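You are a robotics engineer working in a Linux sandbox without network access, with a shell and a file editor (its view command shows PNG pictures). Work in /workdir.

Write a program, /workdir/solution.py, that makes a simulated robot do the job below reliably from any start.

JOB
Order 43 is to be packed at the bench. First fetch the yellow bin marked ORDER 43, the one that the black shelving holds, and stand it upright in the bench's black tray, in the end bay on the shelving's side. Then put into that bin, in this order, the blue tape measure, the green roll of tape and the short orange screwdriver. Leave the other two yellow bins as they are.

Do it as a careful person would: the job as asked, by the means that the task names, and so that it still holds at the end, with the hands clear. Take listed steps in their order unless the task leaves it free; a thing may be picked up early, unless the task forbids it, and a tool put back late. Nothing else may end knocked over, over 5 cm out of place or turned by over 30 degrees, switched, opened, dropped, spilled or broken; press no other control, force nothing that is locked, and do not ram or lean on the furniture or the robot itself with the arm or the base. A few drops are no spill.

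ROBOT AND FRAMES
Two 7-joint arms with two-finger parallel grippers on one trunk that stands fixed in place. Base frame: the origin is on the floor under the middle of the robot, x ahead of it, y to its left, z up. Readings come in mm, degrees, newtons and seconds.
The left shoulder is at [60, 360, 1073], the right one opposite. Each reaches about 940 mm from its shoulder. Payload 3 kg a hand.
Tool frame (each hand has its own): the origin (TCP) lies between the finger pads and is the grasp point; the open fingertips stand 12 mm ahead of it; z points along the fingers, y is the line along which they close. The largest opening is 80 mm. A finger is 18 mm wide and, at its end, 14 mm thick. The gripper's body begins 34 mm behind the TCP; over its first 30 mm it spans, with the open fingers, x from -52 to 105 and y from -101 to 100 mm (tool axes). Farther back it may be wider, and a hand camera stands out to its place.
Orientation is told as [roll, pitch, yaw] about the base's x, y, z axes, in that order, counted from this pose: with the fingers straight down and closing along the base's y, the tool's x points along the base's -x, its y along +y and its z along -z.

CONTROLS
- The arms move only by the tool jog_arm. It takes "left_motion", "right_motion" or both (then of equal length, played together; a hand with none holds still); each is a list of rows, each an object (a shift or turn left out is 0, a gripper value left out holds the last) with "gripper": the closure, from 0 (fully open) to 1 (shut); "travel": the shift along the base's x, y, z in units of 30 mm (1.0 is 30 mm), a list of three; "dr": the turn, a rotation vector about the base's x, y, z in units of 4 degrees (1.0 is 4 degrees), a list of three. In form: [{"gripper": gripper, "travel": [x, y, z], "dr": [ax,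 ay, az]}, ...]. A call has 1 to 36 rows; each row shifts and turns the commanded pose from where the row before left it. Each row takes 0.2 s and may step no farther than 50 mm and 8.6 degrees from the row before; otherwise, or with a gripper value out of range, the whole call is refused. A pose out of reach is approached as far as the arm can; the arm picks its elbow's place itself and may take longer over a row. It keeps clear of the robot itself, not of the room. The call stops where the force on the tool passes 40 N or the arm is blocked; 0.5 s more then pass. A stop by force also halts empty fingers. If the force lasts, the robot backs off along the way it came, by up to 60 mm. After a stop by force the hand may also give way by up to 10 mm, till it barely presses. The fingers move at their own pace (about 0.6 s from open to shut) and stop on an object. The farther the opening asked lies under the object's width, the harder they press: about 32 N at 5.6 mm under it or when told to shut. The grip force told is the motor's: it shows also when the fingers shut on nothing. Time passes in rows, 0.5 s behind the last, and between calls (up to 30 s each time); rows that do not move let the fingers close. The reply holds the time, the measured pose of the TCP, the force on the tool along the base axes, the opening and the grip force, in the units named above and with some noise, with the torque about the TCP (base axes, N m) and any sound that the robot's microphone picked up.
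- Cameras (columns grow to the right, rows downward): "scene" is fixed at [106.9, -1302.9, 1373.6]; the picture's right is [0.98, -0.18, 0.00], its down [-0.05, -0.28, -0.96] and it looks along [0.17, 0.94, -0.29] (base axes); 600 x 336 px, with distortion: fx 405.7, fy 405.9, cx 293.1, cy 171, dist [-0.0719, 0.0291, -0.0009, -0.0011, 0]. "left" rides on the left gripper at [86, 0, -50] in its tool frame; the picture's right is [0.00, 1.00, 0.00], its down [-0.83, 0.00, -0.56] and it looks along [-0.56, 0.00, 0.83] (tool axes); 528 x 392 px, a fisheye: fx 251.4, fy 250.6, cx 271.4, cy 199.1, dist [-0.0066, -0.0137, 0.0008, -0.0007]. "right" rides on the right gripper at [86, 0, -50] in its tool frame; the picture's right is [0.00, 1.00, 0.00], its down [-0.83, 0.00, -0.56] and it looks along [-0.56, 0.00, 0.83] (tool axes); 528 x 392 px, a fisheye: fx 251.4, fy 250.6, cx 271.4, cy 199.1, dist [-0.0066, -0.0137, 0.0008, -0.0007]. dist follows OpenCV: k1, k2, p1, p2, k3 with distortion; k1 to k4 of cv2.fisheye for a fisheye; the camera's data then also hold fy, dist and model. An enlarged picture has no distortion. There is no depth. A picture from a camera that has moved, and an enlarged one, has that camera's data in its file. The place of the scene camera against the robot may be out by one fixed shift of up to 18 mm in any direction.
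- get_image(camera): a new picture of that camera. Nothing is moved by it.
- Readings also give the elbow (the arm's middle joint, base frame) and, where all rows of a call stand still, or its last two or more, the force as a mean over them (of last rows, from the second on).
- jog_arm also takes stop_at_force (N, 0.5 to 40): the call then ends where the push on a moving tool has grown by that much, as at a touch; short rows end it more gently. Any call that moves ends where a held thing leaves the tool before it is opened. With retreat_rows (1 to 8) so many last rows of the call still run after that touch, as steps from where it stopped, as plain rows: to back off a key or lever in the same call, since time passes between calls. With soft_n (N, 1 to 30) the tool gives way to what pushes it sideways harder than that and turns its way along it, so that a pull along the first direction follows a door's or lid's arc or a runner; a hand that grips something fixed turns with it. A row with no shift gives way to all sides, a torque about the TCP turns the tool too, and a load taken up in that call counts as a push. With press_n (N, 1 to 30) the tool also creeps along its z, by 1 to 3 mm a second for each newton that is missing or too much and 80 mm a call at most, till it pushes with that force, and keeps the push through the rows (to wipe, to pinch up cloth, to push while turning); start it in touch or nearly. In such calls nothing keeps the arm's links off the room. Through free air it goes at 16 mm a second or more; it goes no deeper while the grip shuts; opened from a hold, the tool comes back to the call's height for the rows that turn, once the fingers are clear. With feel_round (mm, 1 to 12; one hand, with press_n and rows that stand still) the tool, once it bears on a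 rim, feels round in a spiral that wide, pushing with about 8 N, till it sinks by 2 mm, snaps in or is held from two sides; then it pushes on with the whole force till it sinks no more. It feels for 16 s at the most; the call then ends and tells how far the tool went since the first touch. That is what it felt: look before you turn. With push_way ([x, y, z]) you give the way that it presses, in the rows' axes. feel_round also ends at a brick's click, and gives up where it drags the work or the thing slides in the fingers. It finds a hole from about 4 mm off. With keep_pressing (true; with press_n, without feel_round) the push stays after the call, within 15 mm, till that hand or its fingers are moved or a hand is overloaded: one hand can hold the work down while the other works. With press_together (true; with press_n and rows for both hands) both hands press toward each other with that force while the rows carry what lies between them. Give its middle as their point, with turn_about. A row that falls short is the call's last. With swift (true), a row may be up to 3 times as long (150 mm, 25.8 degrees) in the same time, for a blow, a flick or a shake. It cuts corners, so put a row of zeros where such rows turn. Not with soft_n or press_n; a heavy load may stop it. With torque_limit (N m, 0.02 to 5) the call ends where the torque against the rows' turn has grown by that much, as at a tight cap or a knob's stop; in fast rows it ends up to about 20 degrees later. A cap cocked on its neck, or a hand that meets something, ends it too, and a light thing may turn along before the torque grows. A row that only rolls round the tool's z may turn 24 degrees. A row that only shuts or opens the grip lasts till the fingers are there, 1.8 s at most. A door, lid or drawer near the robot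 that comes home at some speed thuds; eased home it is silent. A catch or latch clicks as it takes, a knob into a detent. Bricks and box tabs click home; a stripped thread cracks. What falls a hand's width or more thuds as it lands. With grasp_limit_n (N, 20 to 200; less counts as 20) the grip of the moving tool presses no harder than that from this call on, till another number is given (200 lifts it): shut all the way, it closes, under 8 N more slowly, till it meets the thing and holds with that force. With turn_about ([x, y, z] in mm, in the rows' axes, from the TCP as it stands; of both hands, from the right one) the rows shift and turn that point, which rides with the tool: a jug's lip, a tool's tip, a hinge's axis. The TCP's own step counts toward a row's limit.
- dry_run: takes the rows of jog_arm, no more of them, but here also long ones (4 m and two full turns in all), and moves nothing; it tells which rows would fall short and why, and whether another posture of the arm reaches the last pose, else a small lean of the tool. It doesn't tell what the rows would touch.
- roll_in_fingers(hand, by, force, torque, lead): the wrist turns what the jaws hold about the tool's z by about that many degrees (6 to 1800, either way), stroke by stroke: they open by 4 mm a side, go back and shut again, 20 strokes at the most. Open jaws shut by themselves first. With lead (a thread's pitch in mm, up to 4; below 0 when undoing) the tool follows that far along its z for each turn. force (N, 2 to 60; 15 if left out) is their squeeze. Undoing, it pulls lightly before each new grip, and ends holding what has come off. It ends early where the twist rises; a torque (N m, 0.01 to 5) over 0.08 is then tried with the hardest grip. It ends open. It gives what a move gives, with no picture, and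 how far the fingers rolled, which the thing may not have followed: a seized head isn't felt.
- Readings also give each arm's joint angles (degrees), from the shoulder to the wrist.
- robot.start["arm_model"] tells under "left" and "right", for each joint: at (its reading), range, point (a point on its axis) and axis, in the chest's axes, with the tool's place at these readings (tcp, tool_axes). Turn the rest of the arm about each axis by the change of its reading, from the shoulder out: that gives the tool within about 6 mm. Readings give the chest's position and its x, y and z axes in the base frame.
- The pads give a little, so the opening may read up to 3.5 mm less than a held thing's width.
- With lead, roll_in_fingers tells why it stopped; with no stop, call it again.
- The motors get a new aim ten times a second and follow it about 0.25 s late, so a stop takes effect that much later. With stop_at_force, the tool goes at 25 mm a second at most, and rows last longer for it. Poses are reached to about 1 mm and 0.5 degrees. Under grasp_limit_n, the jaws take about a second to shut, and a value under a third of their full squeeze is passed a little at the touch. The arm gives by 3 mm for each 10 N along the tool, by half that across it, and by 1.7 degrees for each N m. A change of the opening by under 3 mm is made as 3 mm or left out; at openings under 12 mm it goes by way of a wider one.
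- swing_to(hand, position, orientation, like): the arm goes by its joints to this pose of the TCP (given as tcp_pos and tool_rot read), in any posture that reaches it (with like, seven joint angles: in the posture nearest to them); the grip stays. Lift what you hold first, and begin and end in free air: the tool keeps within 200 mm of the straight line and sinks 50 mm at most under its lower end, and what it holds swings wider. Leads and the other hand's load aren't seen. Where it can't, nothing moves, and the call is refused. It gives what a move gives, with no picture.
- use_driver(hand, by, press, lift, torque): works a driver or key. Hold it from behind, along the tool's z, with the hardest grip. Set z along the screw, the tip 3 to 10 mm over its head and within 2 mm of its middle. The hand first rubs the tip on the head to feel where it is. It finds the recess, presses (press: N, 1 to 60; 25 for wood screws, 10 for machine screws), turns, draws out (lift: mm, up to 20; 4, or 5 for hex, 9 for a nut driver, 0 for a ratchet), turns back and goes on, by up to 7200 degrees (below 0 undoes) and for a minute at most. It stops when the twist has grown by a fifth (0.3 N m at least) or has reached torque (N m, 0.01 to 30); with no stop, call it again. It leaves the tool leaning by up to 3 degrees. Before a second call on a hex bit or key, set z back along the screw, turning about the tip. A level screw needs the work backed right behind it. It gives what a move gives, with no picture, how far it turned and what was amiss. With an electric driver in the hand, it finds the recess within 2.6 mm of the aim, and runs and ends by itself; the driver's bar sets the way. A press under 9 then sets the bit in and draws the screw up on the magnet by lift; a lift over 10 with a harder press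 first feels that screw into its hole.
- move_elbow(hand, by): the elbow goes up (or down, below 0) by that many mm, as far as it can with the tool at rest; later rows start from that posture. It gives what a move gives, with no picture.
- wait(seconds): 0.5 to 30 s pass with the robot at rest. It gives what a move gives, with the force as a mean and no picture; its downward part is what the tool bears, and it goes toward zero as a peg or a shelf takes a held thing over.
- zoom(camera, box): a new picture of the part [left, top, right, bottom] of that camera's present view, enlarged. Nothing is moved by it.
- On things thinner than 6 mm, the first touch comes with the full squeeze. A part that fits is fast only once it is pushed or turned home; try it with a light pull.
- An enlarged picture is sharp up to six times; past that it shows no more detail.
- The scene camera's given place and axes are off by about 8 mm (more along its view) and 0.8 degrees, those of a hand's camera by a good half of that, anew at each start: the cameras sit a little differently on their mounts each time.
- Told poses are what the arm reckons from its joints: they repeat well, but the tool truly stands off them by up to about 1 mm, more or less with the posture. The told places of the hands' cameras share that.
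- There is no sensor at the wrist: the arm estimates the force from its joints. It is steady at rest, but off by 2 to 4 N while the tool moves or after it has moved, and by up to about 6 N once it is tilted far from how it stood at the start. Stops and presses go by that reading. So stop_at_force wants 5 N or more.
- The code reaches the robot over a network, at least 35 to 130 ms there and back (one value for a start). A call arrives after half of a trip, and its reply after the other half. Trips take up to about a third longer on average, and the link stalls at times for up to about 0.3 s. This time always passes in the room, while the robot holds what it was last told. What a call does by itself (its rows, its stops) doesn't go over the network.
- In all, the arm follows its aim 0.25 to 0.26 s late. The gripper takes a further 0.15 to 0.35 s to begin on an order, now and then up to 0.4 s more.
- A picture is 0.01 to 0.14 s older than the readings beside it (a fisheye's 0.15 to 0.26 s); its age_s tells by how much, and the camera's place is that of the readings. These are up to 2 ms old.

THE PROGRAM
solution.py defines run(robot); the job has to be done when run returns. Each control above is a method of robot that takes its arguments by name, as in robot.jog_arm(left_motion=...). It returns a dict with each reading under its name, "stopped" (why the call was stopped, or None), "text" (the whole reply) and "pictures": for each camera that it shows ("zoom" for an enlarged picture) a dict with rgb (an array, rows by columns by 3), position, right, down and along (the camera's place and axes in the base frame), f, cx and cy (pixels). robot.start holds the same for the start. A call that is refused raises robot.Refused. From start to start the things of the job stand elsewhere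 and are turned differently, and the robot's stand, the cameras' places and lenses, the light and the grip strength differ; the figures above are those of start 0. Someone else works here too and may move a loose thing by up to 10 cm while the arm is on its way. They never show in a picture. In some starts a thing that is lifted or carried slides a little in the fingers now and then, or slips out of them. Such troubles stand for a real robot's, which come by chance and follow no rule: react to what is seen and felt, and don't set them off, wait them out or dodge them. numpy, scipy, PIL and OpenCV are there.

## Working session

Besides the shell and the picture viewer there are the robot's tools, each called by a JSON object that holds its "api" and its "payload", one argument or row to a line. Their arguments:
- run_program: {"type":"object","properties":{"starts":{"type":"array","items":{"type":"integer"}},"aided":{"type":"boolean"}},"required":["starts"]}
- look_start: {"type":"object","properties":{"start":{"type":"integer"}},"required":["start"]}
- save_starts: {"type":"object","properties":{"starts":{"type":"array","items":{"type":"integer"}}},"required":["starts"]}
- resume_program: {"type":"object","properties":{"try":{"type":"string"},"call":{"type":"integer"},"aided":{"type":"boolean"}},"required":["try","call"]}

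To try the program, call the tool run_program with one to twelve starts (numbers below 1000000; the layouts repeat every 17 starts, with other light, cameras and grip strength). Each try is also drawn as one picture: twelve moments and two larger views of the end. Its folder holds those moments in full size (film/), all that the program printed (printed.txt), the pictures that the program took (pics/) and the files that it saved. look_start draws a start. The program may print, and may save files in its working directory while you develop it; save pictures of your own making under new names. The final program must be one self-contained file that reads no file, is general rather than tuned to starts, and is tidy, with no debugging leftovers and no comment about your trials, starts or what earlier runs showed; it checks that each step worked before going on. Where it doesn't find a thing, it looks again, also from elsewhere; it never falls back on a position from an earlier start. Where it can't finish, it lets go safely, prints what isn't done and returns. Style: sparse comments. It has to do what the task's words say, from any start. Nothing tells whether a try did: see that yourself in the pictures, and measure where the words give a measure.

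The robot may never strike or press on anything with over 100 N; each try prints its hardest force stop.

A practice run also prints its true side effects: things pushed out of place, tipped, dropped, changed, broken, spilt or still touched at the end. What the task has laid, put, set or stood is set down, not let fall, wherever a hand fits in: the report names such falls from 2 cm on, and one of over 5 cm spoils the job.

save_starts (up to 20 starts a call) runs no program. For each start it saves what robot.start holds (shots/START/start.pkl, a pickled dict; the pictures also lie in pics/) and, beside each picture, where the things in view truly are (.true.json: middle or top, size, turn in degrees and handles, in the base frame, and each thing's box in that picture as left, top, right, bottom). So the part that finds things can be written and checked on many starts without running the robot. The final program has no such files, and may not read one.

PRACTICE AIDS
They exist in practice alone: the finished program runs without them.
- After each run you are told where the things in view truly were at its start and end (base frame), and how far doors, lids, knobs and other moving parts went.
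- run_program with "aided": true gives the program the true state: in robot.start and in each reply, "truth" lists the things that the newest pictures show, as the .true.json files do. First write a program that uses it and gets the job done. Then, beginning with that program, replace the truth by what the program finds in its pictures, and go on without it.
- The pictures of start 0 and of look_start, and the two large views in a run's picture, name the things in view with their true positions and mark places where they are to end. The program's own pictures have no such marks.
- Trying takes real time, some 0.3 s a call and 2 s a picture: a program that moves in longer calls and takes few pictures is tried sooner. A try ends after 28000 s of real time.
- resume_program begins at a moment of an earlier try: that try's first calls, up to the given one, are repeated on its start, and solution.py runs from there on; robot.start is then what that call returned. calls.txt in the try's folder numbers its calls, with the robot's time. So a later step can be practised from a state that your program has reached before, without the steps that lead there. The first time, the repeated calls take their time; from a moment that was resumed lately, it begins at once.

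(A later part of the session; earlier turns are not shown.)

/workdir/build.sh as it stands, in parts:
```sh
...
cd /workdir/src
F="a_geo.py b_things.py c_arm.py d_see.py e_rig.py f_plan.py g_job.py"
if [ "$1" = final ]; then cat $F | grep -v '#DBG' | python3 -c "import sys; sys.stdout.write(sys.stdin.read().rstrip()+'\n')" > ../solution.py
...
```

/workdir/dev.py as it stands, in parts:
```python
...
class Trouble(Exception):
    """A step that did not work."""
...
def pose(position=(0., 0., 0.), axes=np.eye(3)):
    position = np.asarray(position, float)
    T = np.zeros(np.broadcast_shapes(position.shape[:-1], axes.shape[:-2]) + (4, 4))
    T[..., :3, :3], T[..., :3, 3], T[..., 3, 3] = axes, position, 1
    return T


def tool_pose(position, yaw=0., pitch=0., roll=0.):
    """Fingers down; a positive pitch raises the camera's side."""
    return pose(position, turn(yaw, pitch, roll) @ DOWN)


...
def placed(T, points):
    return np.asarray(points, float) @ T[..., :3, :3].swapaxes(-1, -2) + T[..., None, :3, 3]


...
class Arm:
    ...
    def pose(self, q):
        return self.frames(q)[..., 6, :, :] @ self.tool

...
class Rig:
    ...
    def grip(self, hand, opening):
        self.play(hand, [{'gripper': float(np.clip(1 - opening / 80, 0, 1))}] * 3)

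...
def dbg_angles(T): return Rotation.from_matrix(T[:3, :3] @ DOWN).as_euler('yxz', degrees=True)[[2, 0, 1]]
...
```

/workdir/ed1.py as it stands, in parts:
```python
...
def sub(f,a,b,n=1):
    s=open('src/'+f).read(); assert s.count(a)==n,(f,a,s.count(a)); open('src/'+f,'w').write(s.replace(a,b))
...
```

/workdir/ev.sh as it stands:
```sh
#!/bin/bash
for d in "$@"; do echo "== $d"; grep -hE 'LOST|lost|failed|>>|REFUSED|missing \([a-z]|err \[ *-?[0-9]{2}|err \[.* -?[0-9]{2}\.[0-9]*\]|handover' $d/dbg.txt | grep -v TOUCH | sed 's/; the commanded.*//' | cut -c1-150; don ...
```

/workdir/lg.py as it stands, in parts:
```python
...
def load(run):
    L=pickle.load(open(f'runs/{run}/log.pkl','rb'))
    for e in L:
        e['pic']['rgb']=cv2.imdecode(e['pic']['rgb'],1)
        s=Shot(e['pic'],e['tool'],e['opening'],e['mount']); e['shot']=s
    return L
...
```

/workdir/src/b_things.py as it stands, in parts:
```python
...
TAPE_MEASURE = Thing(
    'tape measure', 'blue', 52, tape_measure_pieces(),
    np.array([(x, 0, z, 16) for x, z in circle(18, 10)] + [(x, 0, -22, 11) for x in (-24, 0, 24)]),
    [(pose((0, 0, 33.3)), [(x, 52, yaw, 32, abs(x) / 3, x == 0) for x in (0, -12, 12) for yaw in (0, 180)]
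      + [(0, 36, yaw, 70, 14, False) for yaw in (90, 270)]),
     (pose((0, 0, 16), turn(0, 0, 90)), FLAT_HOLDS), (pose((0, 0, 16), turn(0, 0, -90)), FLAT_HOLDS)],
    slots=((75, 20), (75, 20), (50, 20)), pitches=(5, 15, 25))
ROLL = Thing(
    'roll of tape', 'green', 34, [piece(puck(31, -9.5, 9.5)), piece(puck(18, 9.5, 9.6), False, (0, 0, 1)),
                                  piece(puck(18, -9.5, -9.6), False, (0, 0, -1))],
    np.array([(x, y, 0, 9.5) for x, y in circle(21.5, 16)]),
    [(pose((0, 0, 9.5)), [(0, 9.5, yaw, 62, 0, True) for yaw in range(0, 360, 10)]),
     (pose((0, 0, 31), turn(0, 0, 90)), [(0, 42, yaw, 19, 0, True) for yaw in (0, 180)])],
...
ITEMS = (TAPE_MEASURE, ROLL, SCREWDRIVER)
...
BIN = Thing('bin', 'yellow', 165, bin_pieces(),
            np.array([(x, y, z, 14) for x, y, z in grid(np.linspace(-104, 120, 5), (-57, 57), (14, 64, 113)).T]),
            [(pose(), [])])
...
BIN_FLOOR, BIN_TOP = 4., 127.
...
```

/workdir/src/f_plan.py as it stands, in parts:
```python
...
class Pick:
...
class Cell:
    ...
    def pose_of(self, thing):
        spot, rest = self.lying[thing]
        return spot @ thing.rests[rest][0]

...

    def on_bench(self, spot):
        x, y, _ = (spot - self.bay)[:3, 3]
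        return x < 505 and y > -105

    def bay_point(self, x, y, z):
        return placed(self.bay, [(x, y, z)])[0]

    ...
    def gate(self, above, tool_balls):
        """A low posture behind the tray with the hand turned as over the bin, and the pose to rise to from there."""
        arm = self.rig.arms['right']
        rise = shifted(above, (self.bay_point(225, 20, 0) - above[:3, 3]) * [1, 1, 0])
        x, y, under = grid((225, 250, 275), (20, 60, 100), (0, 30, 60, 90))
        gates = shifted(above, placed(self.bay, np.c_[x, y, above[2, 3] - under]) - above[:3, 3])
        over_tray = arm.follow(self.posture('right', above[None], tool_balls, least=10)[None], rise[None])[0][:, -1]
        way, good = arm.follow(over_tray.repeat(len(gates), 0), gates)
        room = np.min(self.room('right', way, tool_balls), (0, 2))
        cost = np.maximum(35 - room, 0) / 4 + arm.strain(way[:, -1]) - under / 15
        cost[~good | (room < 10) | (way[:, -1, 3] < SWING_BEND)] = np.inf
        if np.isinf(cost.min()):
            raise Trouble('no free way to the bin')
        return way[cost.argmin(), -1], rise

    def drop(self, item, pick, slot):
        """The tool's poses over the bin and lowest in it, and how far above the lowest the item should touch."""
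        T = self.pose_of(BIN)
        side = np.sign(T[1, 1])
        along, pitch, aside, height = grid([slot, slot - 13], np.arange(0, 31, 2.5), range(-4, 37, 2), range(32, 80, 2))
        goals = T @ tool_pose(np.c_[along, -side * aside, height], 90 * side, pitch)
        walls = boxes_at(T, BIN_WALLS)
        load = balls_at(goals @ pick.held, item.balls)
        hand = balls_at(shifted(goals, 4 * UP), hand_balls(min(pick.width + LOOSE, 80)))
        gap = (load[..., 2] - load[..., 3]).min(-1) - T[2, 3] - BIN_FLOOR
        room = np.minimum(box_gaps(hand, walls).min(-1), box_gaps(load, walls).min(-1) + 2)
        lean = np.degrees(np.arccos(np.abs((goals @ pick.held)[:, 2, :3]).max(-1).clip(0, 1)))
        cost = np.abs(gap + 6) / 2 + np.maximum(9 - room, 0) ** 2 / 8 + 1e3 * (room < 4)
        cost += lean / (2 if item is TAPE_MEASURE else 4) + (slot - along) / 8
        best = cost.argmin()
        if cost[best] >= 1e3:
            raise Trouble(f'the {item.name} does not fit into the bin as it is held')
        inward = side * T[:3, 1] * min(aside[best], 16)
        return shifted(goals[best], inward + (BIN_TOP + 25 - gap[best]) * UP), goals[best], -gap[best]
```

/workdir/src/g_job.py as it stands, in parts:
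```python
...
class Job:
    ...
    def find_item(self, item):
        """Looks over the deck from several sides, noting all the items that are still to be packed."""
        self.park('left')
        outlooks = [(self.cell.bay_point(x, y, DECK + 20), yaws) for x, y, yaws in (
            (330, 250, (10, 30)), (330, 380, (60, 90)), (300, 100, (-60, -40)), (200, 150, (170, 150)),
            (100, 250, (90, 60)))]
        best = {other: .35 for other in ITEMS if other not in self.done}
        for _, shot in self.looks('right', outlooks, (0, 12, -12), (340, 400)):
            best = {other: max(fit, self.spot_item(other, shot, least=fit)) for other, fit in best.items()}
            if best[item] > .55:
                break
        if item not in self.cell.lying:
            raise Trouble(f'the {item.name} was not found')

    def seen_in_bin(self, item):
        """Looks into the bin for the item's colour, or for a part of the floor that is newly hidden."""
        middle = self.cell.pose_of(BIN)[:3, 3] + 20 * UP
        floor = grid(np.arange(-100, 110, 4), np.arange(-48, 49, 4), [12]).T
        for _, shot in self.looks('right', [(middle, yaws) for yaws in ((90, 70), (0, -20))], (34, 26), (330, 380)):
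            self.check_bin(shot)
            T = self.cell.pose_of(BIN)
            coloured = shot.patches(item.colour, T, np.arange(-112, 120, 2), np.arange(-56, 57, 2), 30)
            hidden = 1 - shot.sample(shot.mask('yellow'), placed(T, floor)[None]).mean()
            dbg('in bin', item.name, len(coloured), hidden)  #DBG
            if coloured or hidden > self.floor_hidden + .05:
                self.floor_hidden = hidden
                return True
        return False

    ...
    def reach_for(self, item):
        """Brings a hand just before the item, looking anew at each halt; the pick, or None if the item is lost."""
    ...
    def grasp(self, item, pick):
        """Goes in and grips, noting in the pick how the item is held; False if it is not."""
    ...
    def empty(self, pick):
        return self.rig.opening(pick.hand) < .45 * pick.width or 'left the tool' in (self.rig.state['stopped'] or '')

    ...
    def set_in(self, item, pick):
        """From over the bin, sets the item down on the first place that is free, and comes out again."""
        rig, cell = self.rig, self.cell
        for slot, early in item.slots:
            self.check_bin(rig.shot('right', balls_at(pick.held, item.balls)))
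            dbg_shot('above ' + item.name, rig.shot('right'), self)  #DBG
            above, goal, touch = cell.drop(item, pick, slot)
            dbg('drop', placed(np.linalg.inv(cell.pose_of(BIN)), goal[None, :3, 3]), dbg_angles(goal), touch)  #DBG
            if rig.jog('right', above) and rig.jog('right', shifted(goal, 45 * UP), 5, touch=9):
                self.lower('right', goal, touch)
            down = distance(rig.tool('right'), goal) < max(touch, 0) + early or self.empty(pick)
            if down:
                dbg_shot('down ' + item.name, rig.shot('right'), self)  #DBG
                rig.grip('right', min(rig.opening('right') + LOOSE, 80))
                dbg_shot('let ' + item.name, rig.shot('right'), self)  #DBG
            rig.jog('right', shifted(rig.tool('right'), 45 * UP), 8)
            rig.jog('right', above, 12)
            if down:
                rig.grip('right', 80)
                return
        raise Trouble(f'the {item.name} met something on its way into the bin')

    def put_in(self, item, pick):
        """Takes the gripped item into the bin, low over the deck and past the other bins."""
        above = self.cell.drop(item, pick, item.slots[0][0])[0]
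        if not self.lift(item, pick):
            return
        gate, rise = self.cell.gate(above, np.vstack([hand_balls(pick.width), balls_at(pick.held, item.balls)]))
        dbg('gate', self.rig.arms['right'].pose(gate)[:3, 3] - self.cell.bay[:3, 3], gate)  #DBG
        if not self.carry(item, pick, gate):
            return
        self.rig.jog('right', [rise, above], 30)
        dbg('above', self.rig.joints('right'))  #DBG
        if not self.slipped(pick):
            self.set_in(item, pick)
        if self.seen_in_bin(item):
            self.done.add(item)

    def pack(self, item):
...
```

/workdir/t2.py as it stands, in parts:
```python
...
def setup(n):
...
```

```bash
cd /workdir; sed -n 12,75p runs/024_start229/dbg.txt | cut -c1-190; ./ev.sh runs/024_start23* runs/024_start240
```

```text
[92s c53] seen roll of tape [672.  100.6 826. ] 75.1 rest 0 fit 0.64 err [5.  2.6] 0.0 tilt 0
[92s c53] seen screwdriver [869.1  22.5 826. ] -122.2 rest 0 fit 0.75 err [-0.9 -1.5] -6.2 tilt 0
[92s c53] pick tape measure right True cost 2.45 [802.6 -52.6 878. ] [-86.  15.   0.] [16.2 53.7  2.8 53.2 13.1 70.  99.6]
[100s c57] seen tape measure [801.9 -53.5 826. ] -85.1 rest 0 fit 0.70 err [ 0.9 -2.5] -0.1 tilt 1
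[100s c57] pick tape measure right True cost 0.17 [801.9 -53.5 878. ] [-85.1  15.    0. ] [16.1 53.8  2.9 53.  13.1 70.3 98.8]
[103s c60] seen tape measure [802.  -53.9 826. ] -85.0 rest 0 fit 0.67 err [ 1.  -2.9] -0.0 tilt 1
[103s c60] pick tape measure right True cost 0.31 [802.  -53.9 878. ] [-85.  15.   0.] [16.1 53.8  2.9 53.  13.1 70.3 98.7]
[111s c63] grip 31.90 44.70
[111s c64] >> jog_arm stopped in row 7 (right hand): the held thing left the tool; the commanded pose is now the measured one
[113s c64] LOST [802.8 -57.1 918. ]
[121s c70] seen tape measure [805.7 -66.4 826. ] -85.8 rest 0 fit 0.81 err [ 1.7 -1.4] -1.8 tilt 1
[121s c70] seen roll of tape [671.9 100.3 826. ] 25.0 rest 0 fit 0.65 err [4.9 2.3] -0.0 tilt 0
[121s c70] seen screwdriver [869.7  22.3 826. ] -120.5 rest 0 fit 0.74 err [-0.3 -1.7] -4.5 tilt 0
[121s c70] pick tape measure right True cost 2.44 [805.7 -66.4 878. ] [-85.8  15.    0. ] [15.2 53.4  2.9 53.6 13.1 70.1 98.4]
[129s c74] seen tape measure [804.8 -67.3 826. ] -85.0 rest 0 fit 0.70 err [ 0.8 -2.3] -1.0 tilt 1
[129s c74] pick tape measure right True cost 0.13 [804.8 -67.3 878. ] [-85.  15.   0.] [15.1 53.4  2.9 53.7 13.1 70.4 97.6]
[132s c77] seen tape measure [804.7 -67.3 826. ] -84.7 rest 0 fit 0.66 err [ 0.7 -2.3] -0.7 tilt 1
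[132s c77] pick tape measure right True cost 0.28 [804.7 -67.3 878. ] [-84.7  15.    0. ] [15.1 53.5  3.  53.5 13.1 70.5 97.4]
[140s c80] grip 31.90 44.70
[142s c81] gate [275.  100.  931.8] [ 56.5  43.2 -49.4  94.1  19.5  60.4 -85.2]
[142s c82] >> swing_to stopped (right hand): the held thing left the tool; the commanded pose is now the measured one
[145s c82] LOST [ 777.8 -109.4  919. ]
[149s c86] seen tape measure [ 789.5 -103.8  826. ] -47.9 rest 0 fit 0.74 err [ 1.5 -1.8] -1.9 tilt 1
[149s c86] seen roll of tape [672.4 100.3 826. ] 49.4 rest 0 fit 0.64 err [5.4 2.3] -0.0 tilt 0
[149s c86] seen screwdriver [869.7  22.2 826. ] -119.4 rest 0 fit 0.74 err [-0.3 -1.8] -3.4 tilt 0
[149s c86] pick tape measure right True cost 2.56 [ 789.5 -103.8  878. ] [-47.9   5.    0. ] [16.3 53.6  2.7 51.1  2.4 77.4 65.3]
[156s c89] seen tape measure [ 790.2 -104.1  826. ] -45.5 rest 0 fit 0.63 err [ 2.2 -2.1] 0.5 tilt 1
[156s c89] pick tape measure right True cost 0.44 [ 790.2 -104.1  878. ] [-45.5   5.    0. ] [16.3 54.2  2.8 49.9  2.2 78.1 63. ]
[159s c92] seen tape measure [ 789.9 -104.3  826. ] -46.4 rest 0 fit 0.60 err [ 1.9 -2.3] -0.4 tilt 1
[159s c92] pick tape measure right True cost 0.63 [ 789.9 -104.3  878. ] [-46.4   5.    0. ] [16.3 53.9  2.8 50.5  2.3 77.8 63.9]
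[167s c95] grip 31.90 43.90
[169s c96] gate [275.  100.  931.8] [ 55.6  41.7 -50.2  96.2  30.5  59.3 -93.2]
[175s c100] >> swing_to stopped (right hand): the held thing left the tool; the commanded pose is now the measured one
[177s c100] LOST [ 709.1 -207.7  933.2]
[184s c105] seen tape measure [ 713.5 -205.   826. ] 88.6 rest 0 fit 0.79 err [ 0.5 -0. ] -1.4 tilt 1
[184s c105] seen roll of tape [672.1 100.7 826. ] 66.0 rest 0 fit 0.64 err [5.1 2.7] 0.0 tilt 0
[184s c105] seen screwdriver [869.3  22.4 826. ] -123.2 rest 0 fit 0.75 err [-0.7 -1.6] -7.2 tilt 0
[184s c105] pick tape measure right True cost 2.44 [ 713.5 -205.   878. ] [88.6 15.   0. ] [ 21.4  31.6  -3.3  89.1 -13.6  65.2 -63.8]
[192s c109] seen tape measure [ 713.6 -204.5  826. ] 89.5 rest 0 fit 0.72 err [0.6 0.5] -0.5 tilt 1
[192s c109] pick tape measure right True cost 0.15 [ 713.6 -204.5  878. ] [89.5 15.   0. ] [ 21.4  31.4  -3.2  89.3 -13.8  64.9 -64.5]
[196s c112] seen tape measure [ 710.1 -201.3  826.2] 90.0 rest 0 fit 0.77 err [-2.9  3.7] 0.0 tilt 1
[196s c112] pick tape measure right True cost 0.58 [ 713.5 -204.9  877.9] [90.3 10.9  3.8] [ 19.   33.1  -2.5  85.7  -8.7  68.2 -70.2]
[204s c115] grip 32.30 43.90
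[206s c116] gate [275.  100.  931.8] [ 16.4  31.5   0.2  94.3 -16.8  59.8 -63.7]
[211s c118] above [ 15.3 -39.4   2.4 162.1 -14.4  62.3 -65.4]
[212s c120] seen bin [ 435.3 -305.2  814. ] 179.6 rest 0 fit 0.97 err [ 0.3 -1.2] -0.4 tilt 0
[212s c120] drop [[75. 18. 50.]] [89.6 15.   0. ] 5.82
[218s c123] >> jog_arm stopped in row 5 (right hand): TOUCH; 
[220s c123] lowered right above goal [ 0.5 -0.5 30.2] expected 5.82
[225s c127] seen bin [ 435.4 -305.7  814. ] 179.8 rest 0 fit 0.97 err [ 0.4 -0.7] -0.2 tilt 0
[225s c127] drop [[75. 18. 50.]] [89.8 15.   0. ] 5.82
[232s c130] >> jog_arm stopped in row 4 (right hand): TOUCH; 
[234s c130] lowered right above goal [-0.1  0.  32.7] expected 5.82
[238s c134] seen bin [ 435.6 -305.6  814. ] 179.7 rest 0 fit 0.97 err [ 0.6 -0.6] -0.3 tilt 0
[238s c134] drop [[50. 18. 50.]] [89.7 15.   0. ] 5.82
[245s c137] >> jog_arm stopped in row 4 (right hand): TOUCH; 
[247s c137] lowered right above goal [-0.3 -0.  32. ] expected 5.82
[247s c138] >> jog_arm stopped in row 6 (right hand): the held thing left the tool; the commanded pose is now the measured one
[259s c145] seen bin [ 433.7 -304.3  814. ] 179.5 rest 0 fit 0.96 err [0.7 0.7] -0.5 tilt 0
[265s c149] seen tape measure [0. 0. 0.] 0.0 rest 0 fit 0 err [-374.  328.] -98.0 tilt 90
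[265s c149] seen roll of tape [671.9 100.3 826. ] 16.8 rest 0 fit 0.65 err [4.9 2.3] -0.0 tilt 0
[265s c149] seen screwdriver [869.7  22.3 826. ] -123.5 rest 0 fit 0.76 err [-0.3 -1.7] -7.5 tilt 0
[270s c152] seen tape measure [0. 0. 0.] 0.0 rest 0 fit 0 err [-374.  328.] -98.0 tilt 90
[270s c152] seen roll of tape [669.6 100.8 826. ] 62.9 rest 0 fit 0.67 err [2.6 2.8] 0.0 tilt 0
== runs/024_start230
[111s c63] handover [ 782.9 -114.7  878. ] [104.4  20.    0. ]
[263s c154] handover [792.   29.7 849. ] [109.6  50.   -8. ]
== runs/024_start231
[166s c94] >> jog_arm heard: thud | stopped in row 5 (right hand): the held thing left the tool
[168s c94] LOST [ 664.2 -279.5  984.3]
[248s c143] handover [771.3 -57.9 845. ] [ 56.5 -30.    0. ]
[248s c144] >> jog_arm stopped in row 7 (right hand): the held thing left the tool
[249s c144] LOST [868.3 -51.5 879.1]
[273s c159] handover [772.3 -98.6 845. ] [-120.9   40.     0. ]
== runs/024_start232
[232s c140] handover [801.9 -54.8 845. ] [140.1  30.    0. ]
== runs/024_start233
[154s c90] handover [783.5 -74.7 878. ] [-59.4 -30.   -0. ]
[157s c93] >> jog_arm stopped in row 6 (right hand): the held thing left the tool
[159s c93] LOST [783.7 -75.2 913.3]
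== runs/024_start234
[173s c104] handover [783.7 136.1 845.1] [-141.2   10.     0. ]
[269s c157] handover [743.   12.9 849. ] [125.1  40.    8. ]
== runs/024_start235
== runs/024_start236
[204s c114] handover [ 782.  -102.9  845. ] [118.6  30.    0. ]
== runs/024_start237
[110s c64] handover [794.1 -65.  862. ] [-166.7    0.     0. ]
[220s c126] handover [834.7  55.2 845.3] [-157.2   20.    -0. ]
[308s c175] handover [744. -89. 845.] [-72.9  30.    0. ]
== runs/024_start238
[109s c63] handover [795.  -93.9 886. ] [-93.6  20.   16. ]
[251s c148] handover [757.6 119.9 845. ] [82.6 10.   0. ]
== runs/024_start239
[109s c63] handover [752.8  93.8 878. ] [-92.3  40.   -0. ]
== runs/024_start240
[186s c104] handover [783.9  88.1 845.1] [-141.6   10.     0. ]
[276s c153] handover [676.5 -28.8 845. ] [169.9 -20.    0. ]
```

```bash
cd /workdir; ls runs/024_start229 | head; grep -h LOST runs/0[12]*/dbg.txt | awk '{print $4,$5,$6,$7}' | tr '\n' ';' | cut -c1-1500; echo; python3 - <<'EOF'
import pickle,numpy as np
from dev import *
for e in pickle.load(open('runs/024_start229/log.pkl','rb')):
    if 105<e['n']<146:
        t=[t for t in e['truth'] or [] if t['name']=='tape measure']
        if t: t=t[0]; print(e['n'],e['tag'],t['centre'],t['yaw'],t['tilt'],'in tool',placed(np.linalg.inv(e['tool']),[t['centre']])[0],e['opening'])
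EOF
cat lg.py; python3 lg.py 024_start229 'seen bin' 4 0.8
```

```text
calls.txt
dbg.txt
film
film.png
log.pkl
pics
printed.txt
solution.py
tape measure [774.4 -65.8;[ 716.9 -234.5 1024.8];[855.9 19.1 882.4] ;[ 713.5 -161.6 917.6];[716.3 52.5 934.1] ;[833.1 54.5 860.8] ;[ 753.2 -147.2 957.4];[801.7 -65.3 869.9] ;[801. -66.5 882.7] ;[885.5 70.6 883.3] ;[732. 99.8 897.3] ;[753.1 -9.4 960.2] ;[866.2 -72.5 868. ];[784.6 -97.7 936.9] ;[ 737.4 -110.6 935.8];[ 703.2 -233.1 991.9];[793. 22.7 877.1] ;[ 727.2 -197.2 917.6];[ 696.6 -242. 971.4];[ 680. -127.6 938.7];[812.9 -6.2 913.1] ;[ 870.4 -102.6 887.5];[ 742.6 -153.4 953.1];[ 896.3 -143.1 913.8];[ 653.1 -257.5 1117.8];[802.8 -57.1 918. ];[ 777.8 -109.4 919.;[ 709.1 -207.7 933.2];[ 664.2 -279.5 984.3];[868.3 -51.5 879.1] ;[783.7 -75.2 913.3] ;

109 seen tape measure [713.0, -205.0, 859.0] 90.0 1 in tool [ -5.2   0.3 108.2] 79.6
112 seen tape measure [713.0, -205.0, 859.0] 90.0 1 in tool [-4.5  0.9 68.9] 79.6
120 seen bin [361.0, -310.0, 981.0] 90.0 4 in tool [-6.7 -0.6 41.1] 31.5
127 seen bin [361.0, -311.0, 978.0] 90.0 2 in tool [-7.8 -0.4 43.2] 31.5
134 seen bin [361.0, -310.0, 978.0] 90.0 2 in tool [-8.3 -1.  42.7] 31.5
145 seen bin [374.0, -328.0, 834.0] 98.0 90 in tool [-82.1  49.  306. ] 80.1
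from dev import *
def load(run):
    L=pickle.load(open(f'runs/{run}/log.pkl','rb'))
    for e in L:
        e['pic']['rgb']=cv2.imdecode(e['pic']['rgb'],1)
        s=Shot(e['pic'],e['tool'],e['opening'],e['mount']); e['shot']=s
    return L
def sheet(ims,cols,out='pics/a.png',scale=1,tags=None):
    ims=[cv2.resize(np.ascontiguousarray(i),None,fx=scale,fy=scale,interpolation=cv2.INTER_AREA if scale<1 else cv2.INTER_CUBIC) for i in ims]
    h=max(i.shape[0] for i in ims); w=max(i.shape[1] for i in ims); M=np.zeros((h*((len(ims)+cols-1)//cols),w*cols,3),np.uint8)
    for k,i in enumerate(ims):
        M[k//cols*h:k//cols*h+i.shape[0],k%cols*w:k%cols*w+i.shape[1]]=i
        if tags: cv2.putText(M,tags[k],(k%cols*w+3,k//cols*h+13),0,.45,(0,255,255),1)
    cv2.imwrite(out,M)
if __name__=='__main__':
    import sys,re
    L=[e for e in load(sys.argv[1]) if re.search(sys.argv[2],f"{e['n']} {e['tag']}")]
    sheet([e['pic']['rgb'][:,:,::-1] for e in L],int(sys.argv[3]),scale=float(sys.argv[4]),tags=[f"{e['n']} {e['tag']}" for e in L])
```

```bash
cd /workdir; python3 lg.py 024_start229 '^(112|120|127|145) ' 2 1; python3 lg.py 024_start232 'seen bin' 4 0.5 && cp pics/a.png pics/b.png; python3 lg.py 024_start229 '^(112|120|127|145) ' 2 1
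```

```text
(no output)
```

View /workdir/pics/a.png

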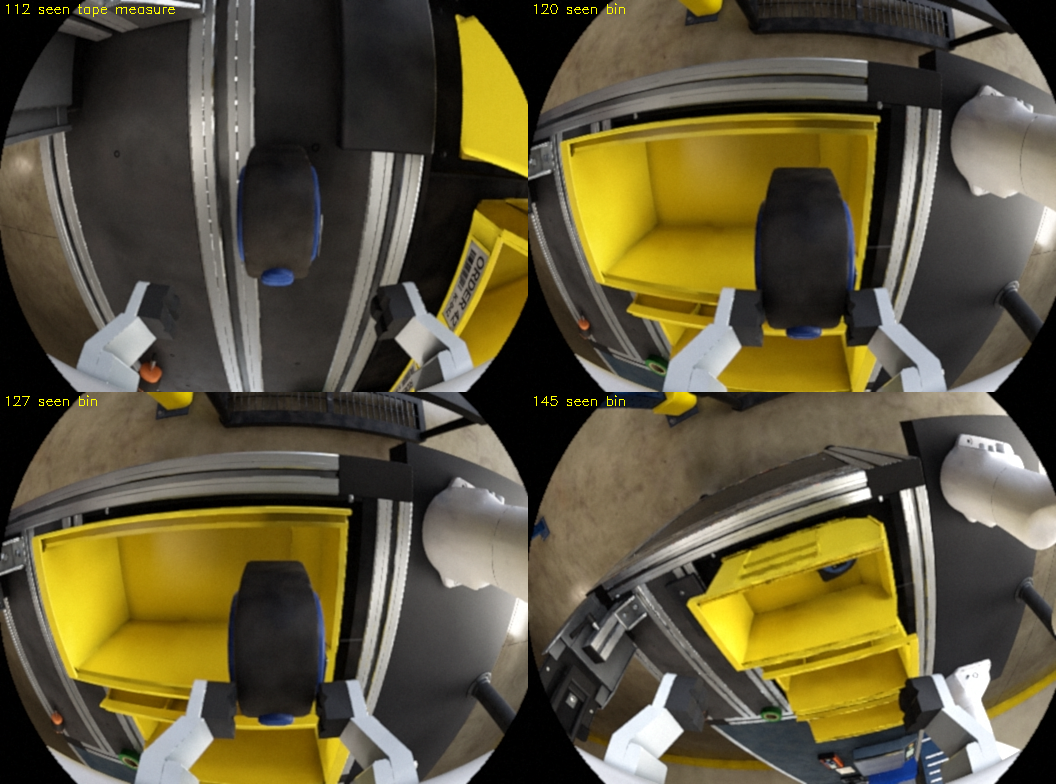

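```bash
cd /workdir; python3 - <<'EOF'
import pickle,numpy as np,glob
from dev import *
res={}
for d in sorted(glob.glob('runs/02*/log.pkl')+glob.glob('runs/01[3-9]*/log.pkl')):
  for e in pickle.load(open(d,'rb')):
    if e['tag']=='seen bin' and 12<e['opening']<75 and len(e['in_front'])>25:
        for t in e['truth'] or []:
            if t['name'] in ('tape measure','insulating tape','stubby screwdriver'):
                p=placed(np.linalg.inv(e['tool']),[t['centre']])[0]
                if np.linalg.norm(p)<70: res.setdefault(t['name'],[]).append((d[5:17],*p.round(),e['opening']))
for k,v in res.items():
    a=np.array([x[1:4] for x in v]); m=np.median(a,0); print(k,len(v),m)
    print('   ',[(x[0],*map(int,x[1:])) for x in v if np.abs(np.array(x[1:4])-m).max()>7])
EOF
```

```text
tape measure 49 [-5.  0. 18.]
    [('023_start213', -5, -1, -1, 72), ('023_start215', 0, 0, 3, 66), ('023_start220', 1, 0, 3, 67), ('024_start229', -7, -1, 41, 31), ('024_start229', -8, 0, 43, 31), ('024_start229', -8, -1, 43, 31)]
insulating tape 46 [-4.  0.  9.]
    []
stubby screwdriver 46 [-27.   0.  -2.]
    [('017_start9/l', -25, 0, -10, 35), ('022_start205', -26, 2, 12, 35), ('022_start206', -25, -1, -10, 35), ('022_start208', -28, 0, 11, 35), ('022_start211', -27, 1, 8, 35), ('023_start228', -29, 1, 8, 35), ('024_start230', -27, -1, -10, 35)]
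```

```bash
cd /workdir; export OMP_NUM_THREADS=1 OPENBLAS_NUM_THREADS=1; cat > ed13.py <<'EOF'
from ed1 import sub
sub('b_things.py', "slots=((75, 20), (75, 20), (50, 20))", "slots=((75, 35), (62, 45))")
sub('b_things.py', "[(x, 52, yaw, 32,", "[(x, 45, yaw, 32,")
sub('f_plan.py', "(BIN_TOP + 25 - gap[best])", "(BIN_TOP + 35 - gap[best])")
sub('f_plan.py', "(0, 30, 60, 90))", "(0, 35, 70, 100))")
sub('f_plan.py', '''    def on_bench(self, spot):
        x, y, _ = (spot - self.bay)[:3, 3]
        return x < 505 and y > -105
''', '''    def on_bench(self, spot):
        """Whether the spot is on the bench and outside the bin."""
        x, y, _ = (spot - self.bay)[:3, 3]
        in_bin = np.abs(np.linalg.inv(self.pose_of(BIN)) @ spot)[:2, 3] < (120, 64)
        return x < 505 and y > -105 and not in_bin.all()
''')
sub('g_job.py', '''        if item not in self.cell.lying:
            raise Trouble(f'the {item.name} was not found')

    def seen_in_bin(self, item):
        """Looks into the bin for the item's colour, or for a part of the floor that is newly hidden."""
''', '''        return item in self.cell.lying

    def seen_in_bin(self, item):
        """Counts the item as packed if the bin shows its colour, or a part of its floor is newly hidden."""
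''')
sub('g_job.py', '''                self.floor_hidden = hidden
''', '''                self.floor_hidden = hidden
                self.done.add(item)
''')
sub('g_job.py', '''        if self.seen_in_bin(item):
            self.done.add(item)
''', '''        self.seen_in_bin(item)
''')
sub('g_job.py', '''            if item not in self.cell.lying:
                self.find_item(item)
            pick = self.reach_for(item)
            if pick and self.grasp(item, pick):
                (self.put_in if pick.direct else self.hand_over)(item, pick)
''', '''            if item in self.cell.lying or self.find_item(item):
                pick = self.reach_for(item)
                if pick and self.grasp(item, pick):
                    (self.put_in if pick.direct else self.hand_over)(item, pick)
            elif not self.seen_in_bin(item):
                raise Trouble(f'the {item.name} was not found')
''')
sub('g_job.py', '''            if down:
                rig.grip('right', 80)
''', '''            if down or self.empty(pick):
                rig.grip('right', 80)
''')
EOF
python3 ed13.py; ./build.sh light; cat > t25.py <<'EOF'
from t2 import *
job=setup(2); cell=job.cell; T=cell.pose_of(BIN)
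for it in ITEMS:
  for rest in range(len(it.rests)):
    if it is TAPE_MEASURE and rest==2: continue
    for x,h,yaw,w,c,ok in it.rests[rest][1][:2]:
      if not ok or (it is ROLL and yaw): continue
      for p in it.pitches:
        held=np.linalg.inv(tool_pose((x,0,h),yaw,p)@pose(np.negative(it.seat)))@it.rests[rest][0]; o=''
        for slot in sorted({s for s,_ in it.slots},key=[s for s,_ in it.slots].index):
          try:
            a,g,t=cell.drop(it,Pick('right',None,None,held,w,True,0),slot); o+=f" | {placed(np.linalg.inv(T), g[None, :3, 3])[0].astype(int)} p{dbg_angles(g)[1]:.0f} t{t:.0f}"
          except Trouble: o+=' | no'
        print(it.name[:4],rest,int(yaw),p,o)
EOF
python3 t25.py
```

```text
tape 0 0 5  | [75 20 48] p5 t1 | [62 20 48] p5 t1
tape 0 0 15  | [75 20 42] p15 t7 | [62 20 42] p15 t7
tape 0 0 25  | [75 22 46] p18 t6 | [62 22 46] p18 t6
tape 0 180 5  | [75 20 48] p5 t1 | [62 20 48] p5 t1
tape 0 180 15  | [75 20 42] p15 t7 | [62 20 42] p15 t7
tape 0 180 25  | [75 22 46] p18 t6 | [62 22 46] p18 t6
tape 1 0 5  | [62 20 46] p5 t-16 | [62 20 46] p5 t-16
tape 1 0 15  | [62 16 48] p15 t-18 | [49 20 42] p15 t-12
tape 1 0 25  | [62 22 48] p22 t-17 | [49 22 40] p18 t-8
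tape 1 90 5  | [62 14 48] p5 t-18 | [49 22 46] p5 t-16
tape 1 90 15  | [62 16 50] p15 t-20 | [49 20 42] p15 t-12
tape 1 90 25  | [62 22 50] p22 t-19 | [49 24 40] p20 t-9
roll 0 0 -15  | [-9 28 38] p20 t-2 | [60 28 42] p12 t-9 | [25 28 40] p15 t-6
roll 0 0 10  | [-9 26 36] p20 t-9 | [60 24 44] p12 t-20 | [25 24 42] p15 t-17
roll 0 0 35  | [-9 26 36] p20 t-7 | [47 24 40] p18 t-10 | [25 24 42] p18 t-12
roll 1 0 -15  | [-9 22 50] p0 t4 | [60 22 50] p0 t4 | [25 22 50] p0 t4
roll 1 0 10  | [-9 14 50] p10 t6 | [60 16 50] p10 t6 | [25 16 50] p10 t6
roll 1 0 35  | [-9 26 50] p25 t5 | [60 26 50] p25 t5 | [25 26 50] p25 t5
scre 0 0 -15  | [-9 24 44] p12 t6 | [60 30 44] p12 t6 | [25 30 44] p12 t6
scre 0 0 10  | [-9 34 34] p25 t2 | [47 32 44] p27 t-5 | [12 34 34] p25 t2
scre 0 0 25  | [-9 34 34] p25 t-11 | [47 26 40] p20 t-18 | [12 34 34] p25 t-11
```

```bash
cd /workdir; export OMP_NUM_THREADS=1 OPENBLAS_NUM_THREADS=1; python3 t21.py 0 1 2 3 4 5 6 7 > o1.txt & python3 t21.py 8 9 10 11 12 13 14 15 16 > o2.txt; wait; cat o1.txt o2.txt | grep -E 'tape|TROUBLE|NOT' | cut -c1-110; cat o1.txt o2.txt | grep -vc 'under 100'
```

```text
0 tape  [r relay] top 85 legs 1 [r D] gate [275. 100.] under 100 room 53 top 54 legs 3 q [21, 44, -1, 74, -14,
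1 tape  [r relay] top 69 legs 4 [r D] gate [275. 100.] under 100 room 50 top 79 legs 4 q [21, 45, -2, 73, -16,
2 tape  [r D] gate [275. 100.] under 100 room 47 top 54 legs 2 q [56, 42, -50, 97, 31, 58, -94]
3 tape  [r D] gate [275. 100.] under 100 room 53 top 79 legs 3 q [57, 44, -49, 94, 17, 60, -84]
4 tape  [r D] gate [275. 100.] under 100 room 47 top 54 legs 2 q [14, 30, 1, 98, -7, 53, -72]
5 tape  [r D] gate [275. 100.] under 100 room 53 top 107 legs 4 q [17, 32, 1, 94, -20, 61, -62]
6 tape  [r D] gate [275. 100.] under 100 room 54 top 54 legs 1 q [17, 32, 1, 94, -20, 61, -62]
7 tape  [r D] gate [275. 100.] under 100 room 54 top 54 legs 1 q [21, 45, -2, 73, -16, 70, -63]
8 tape  [r D] gate [275. 100.] under 100 room 53 top 54 legs 3 q [57, 44, -49, 95, 20, 60, -86]
9 tape  [r relay] top 85 legs 1 [r D] gate [275. 100.] under 100 room 53 top 79 legs 2 q [57, 44, -49, 94, 17,
10 tape  [r D] gate [275. 100.] under 100 room 53 top 80 legs 2 q [57, 44, -49, 95, 20, 59, -86]
11 tape  [r D] gate [275. 100.] under 100 room 50 top 54 legs 3 q [56, 43, -50, 96, 25, 59, -90]
12 tape  [r relay] top 78 legs 1 [r D] gate [275. 100.] under 100 room 53 top 54 legs 3 q [57, 44, -49, 95, 20
13 tape  [r D] gate [275. 100.] under 100 room 50 top 80 legs 3 q [21, 33, -2, 92, -10, 58, -65]
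14 tape  [r D] gate [275. 100.] under 100 room 53 top 80 legs 3 q [16, 32, 1, 95, -17, 59, -64]
15 tape  [r D] gate [275. 100.] under 100 room 54 top 54 legs 1 q [17, 32, 1, 94, -20, 61, -62]
16 tape  [r relay] top 90 legs 1 [r D] gate [275. 100.] under 100 room 53 top 54 legs 3 q [21, 44, -1, 74, -14
0
```

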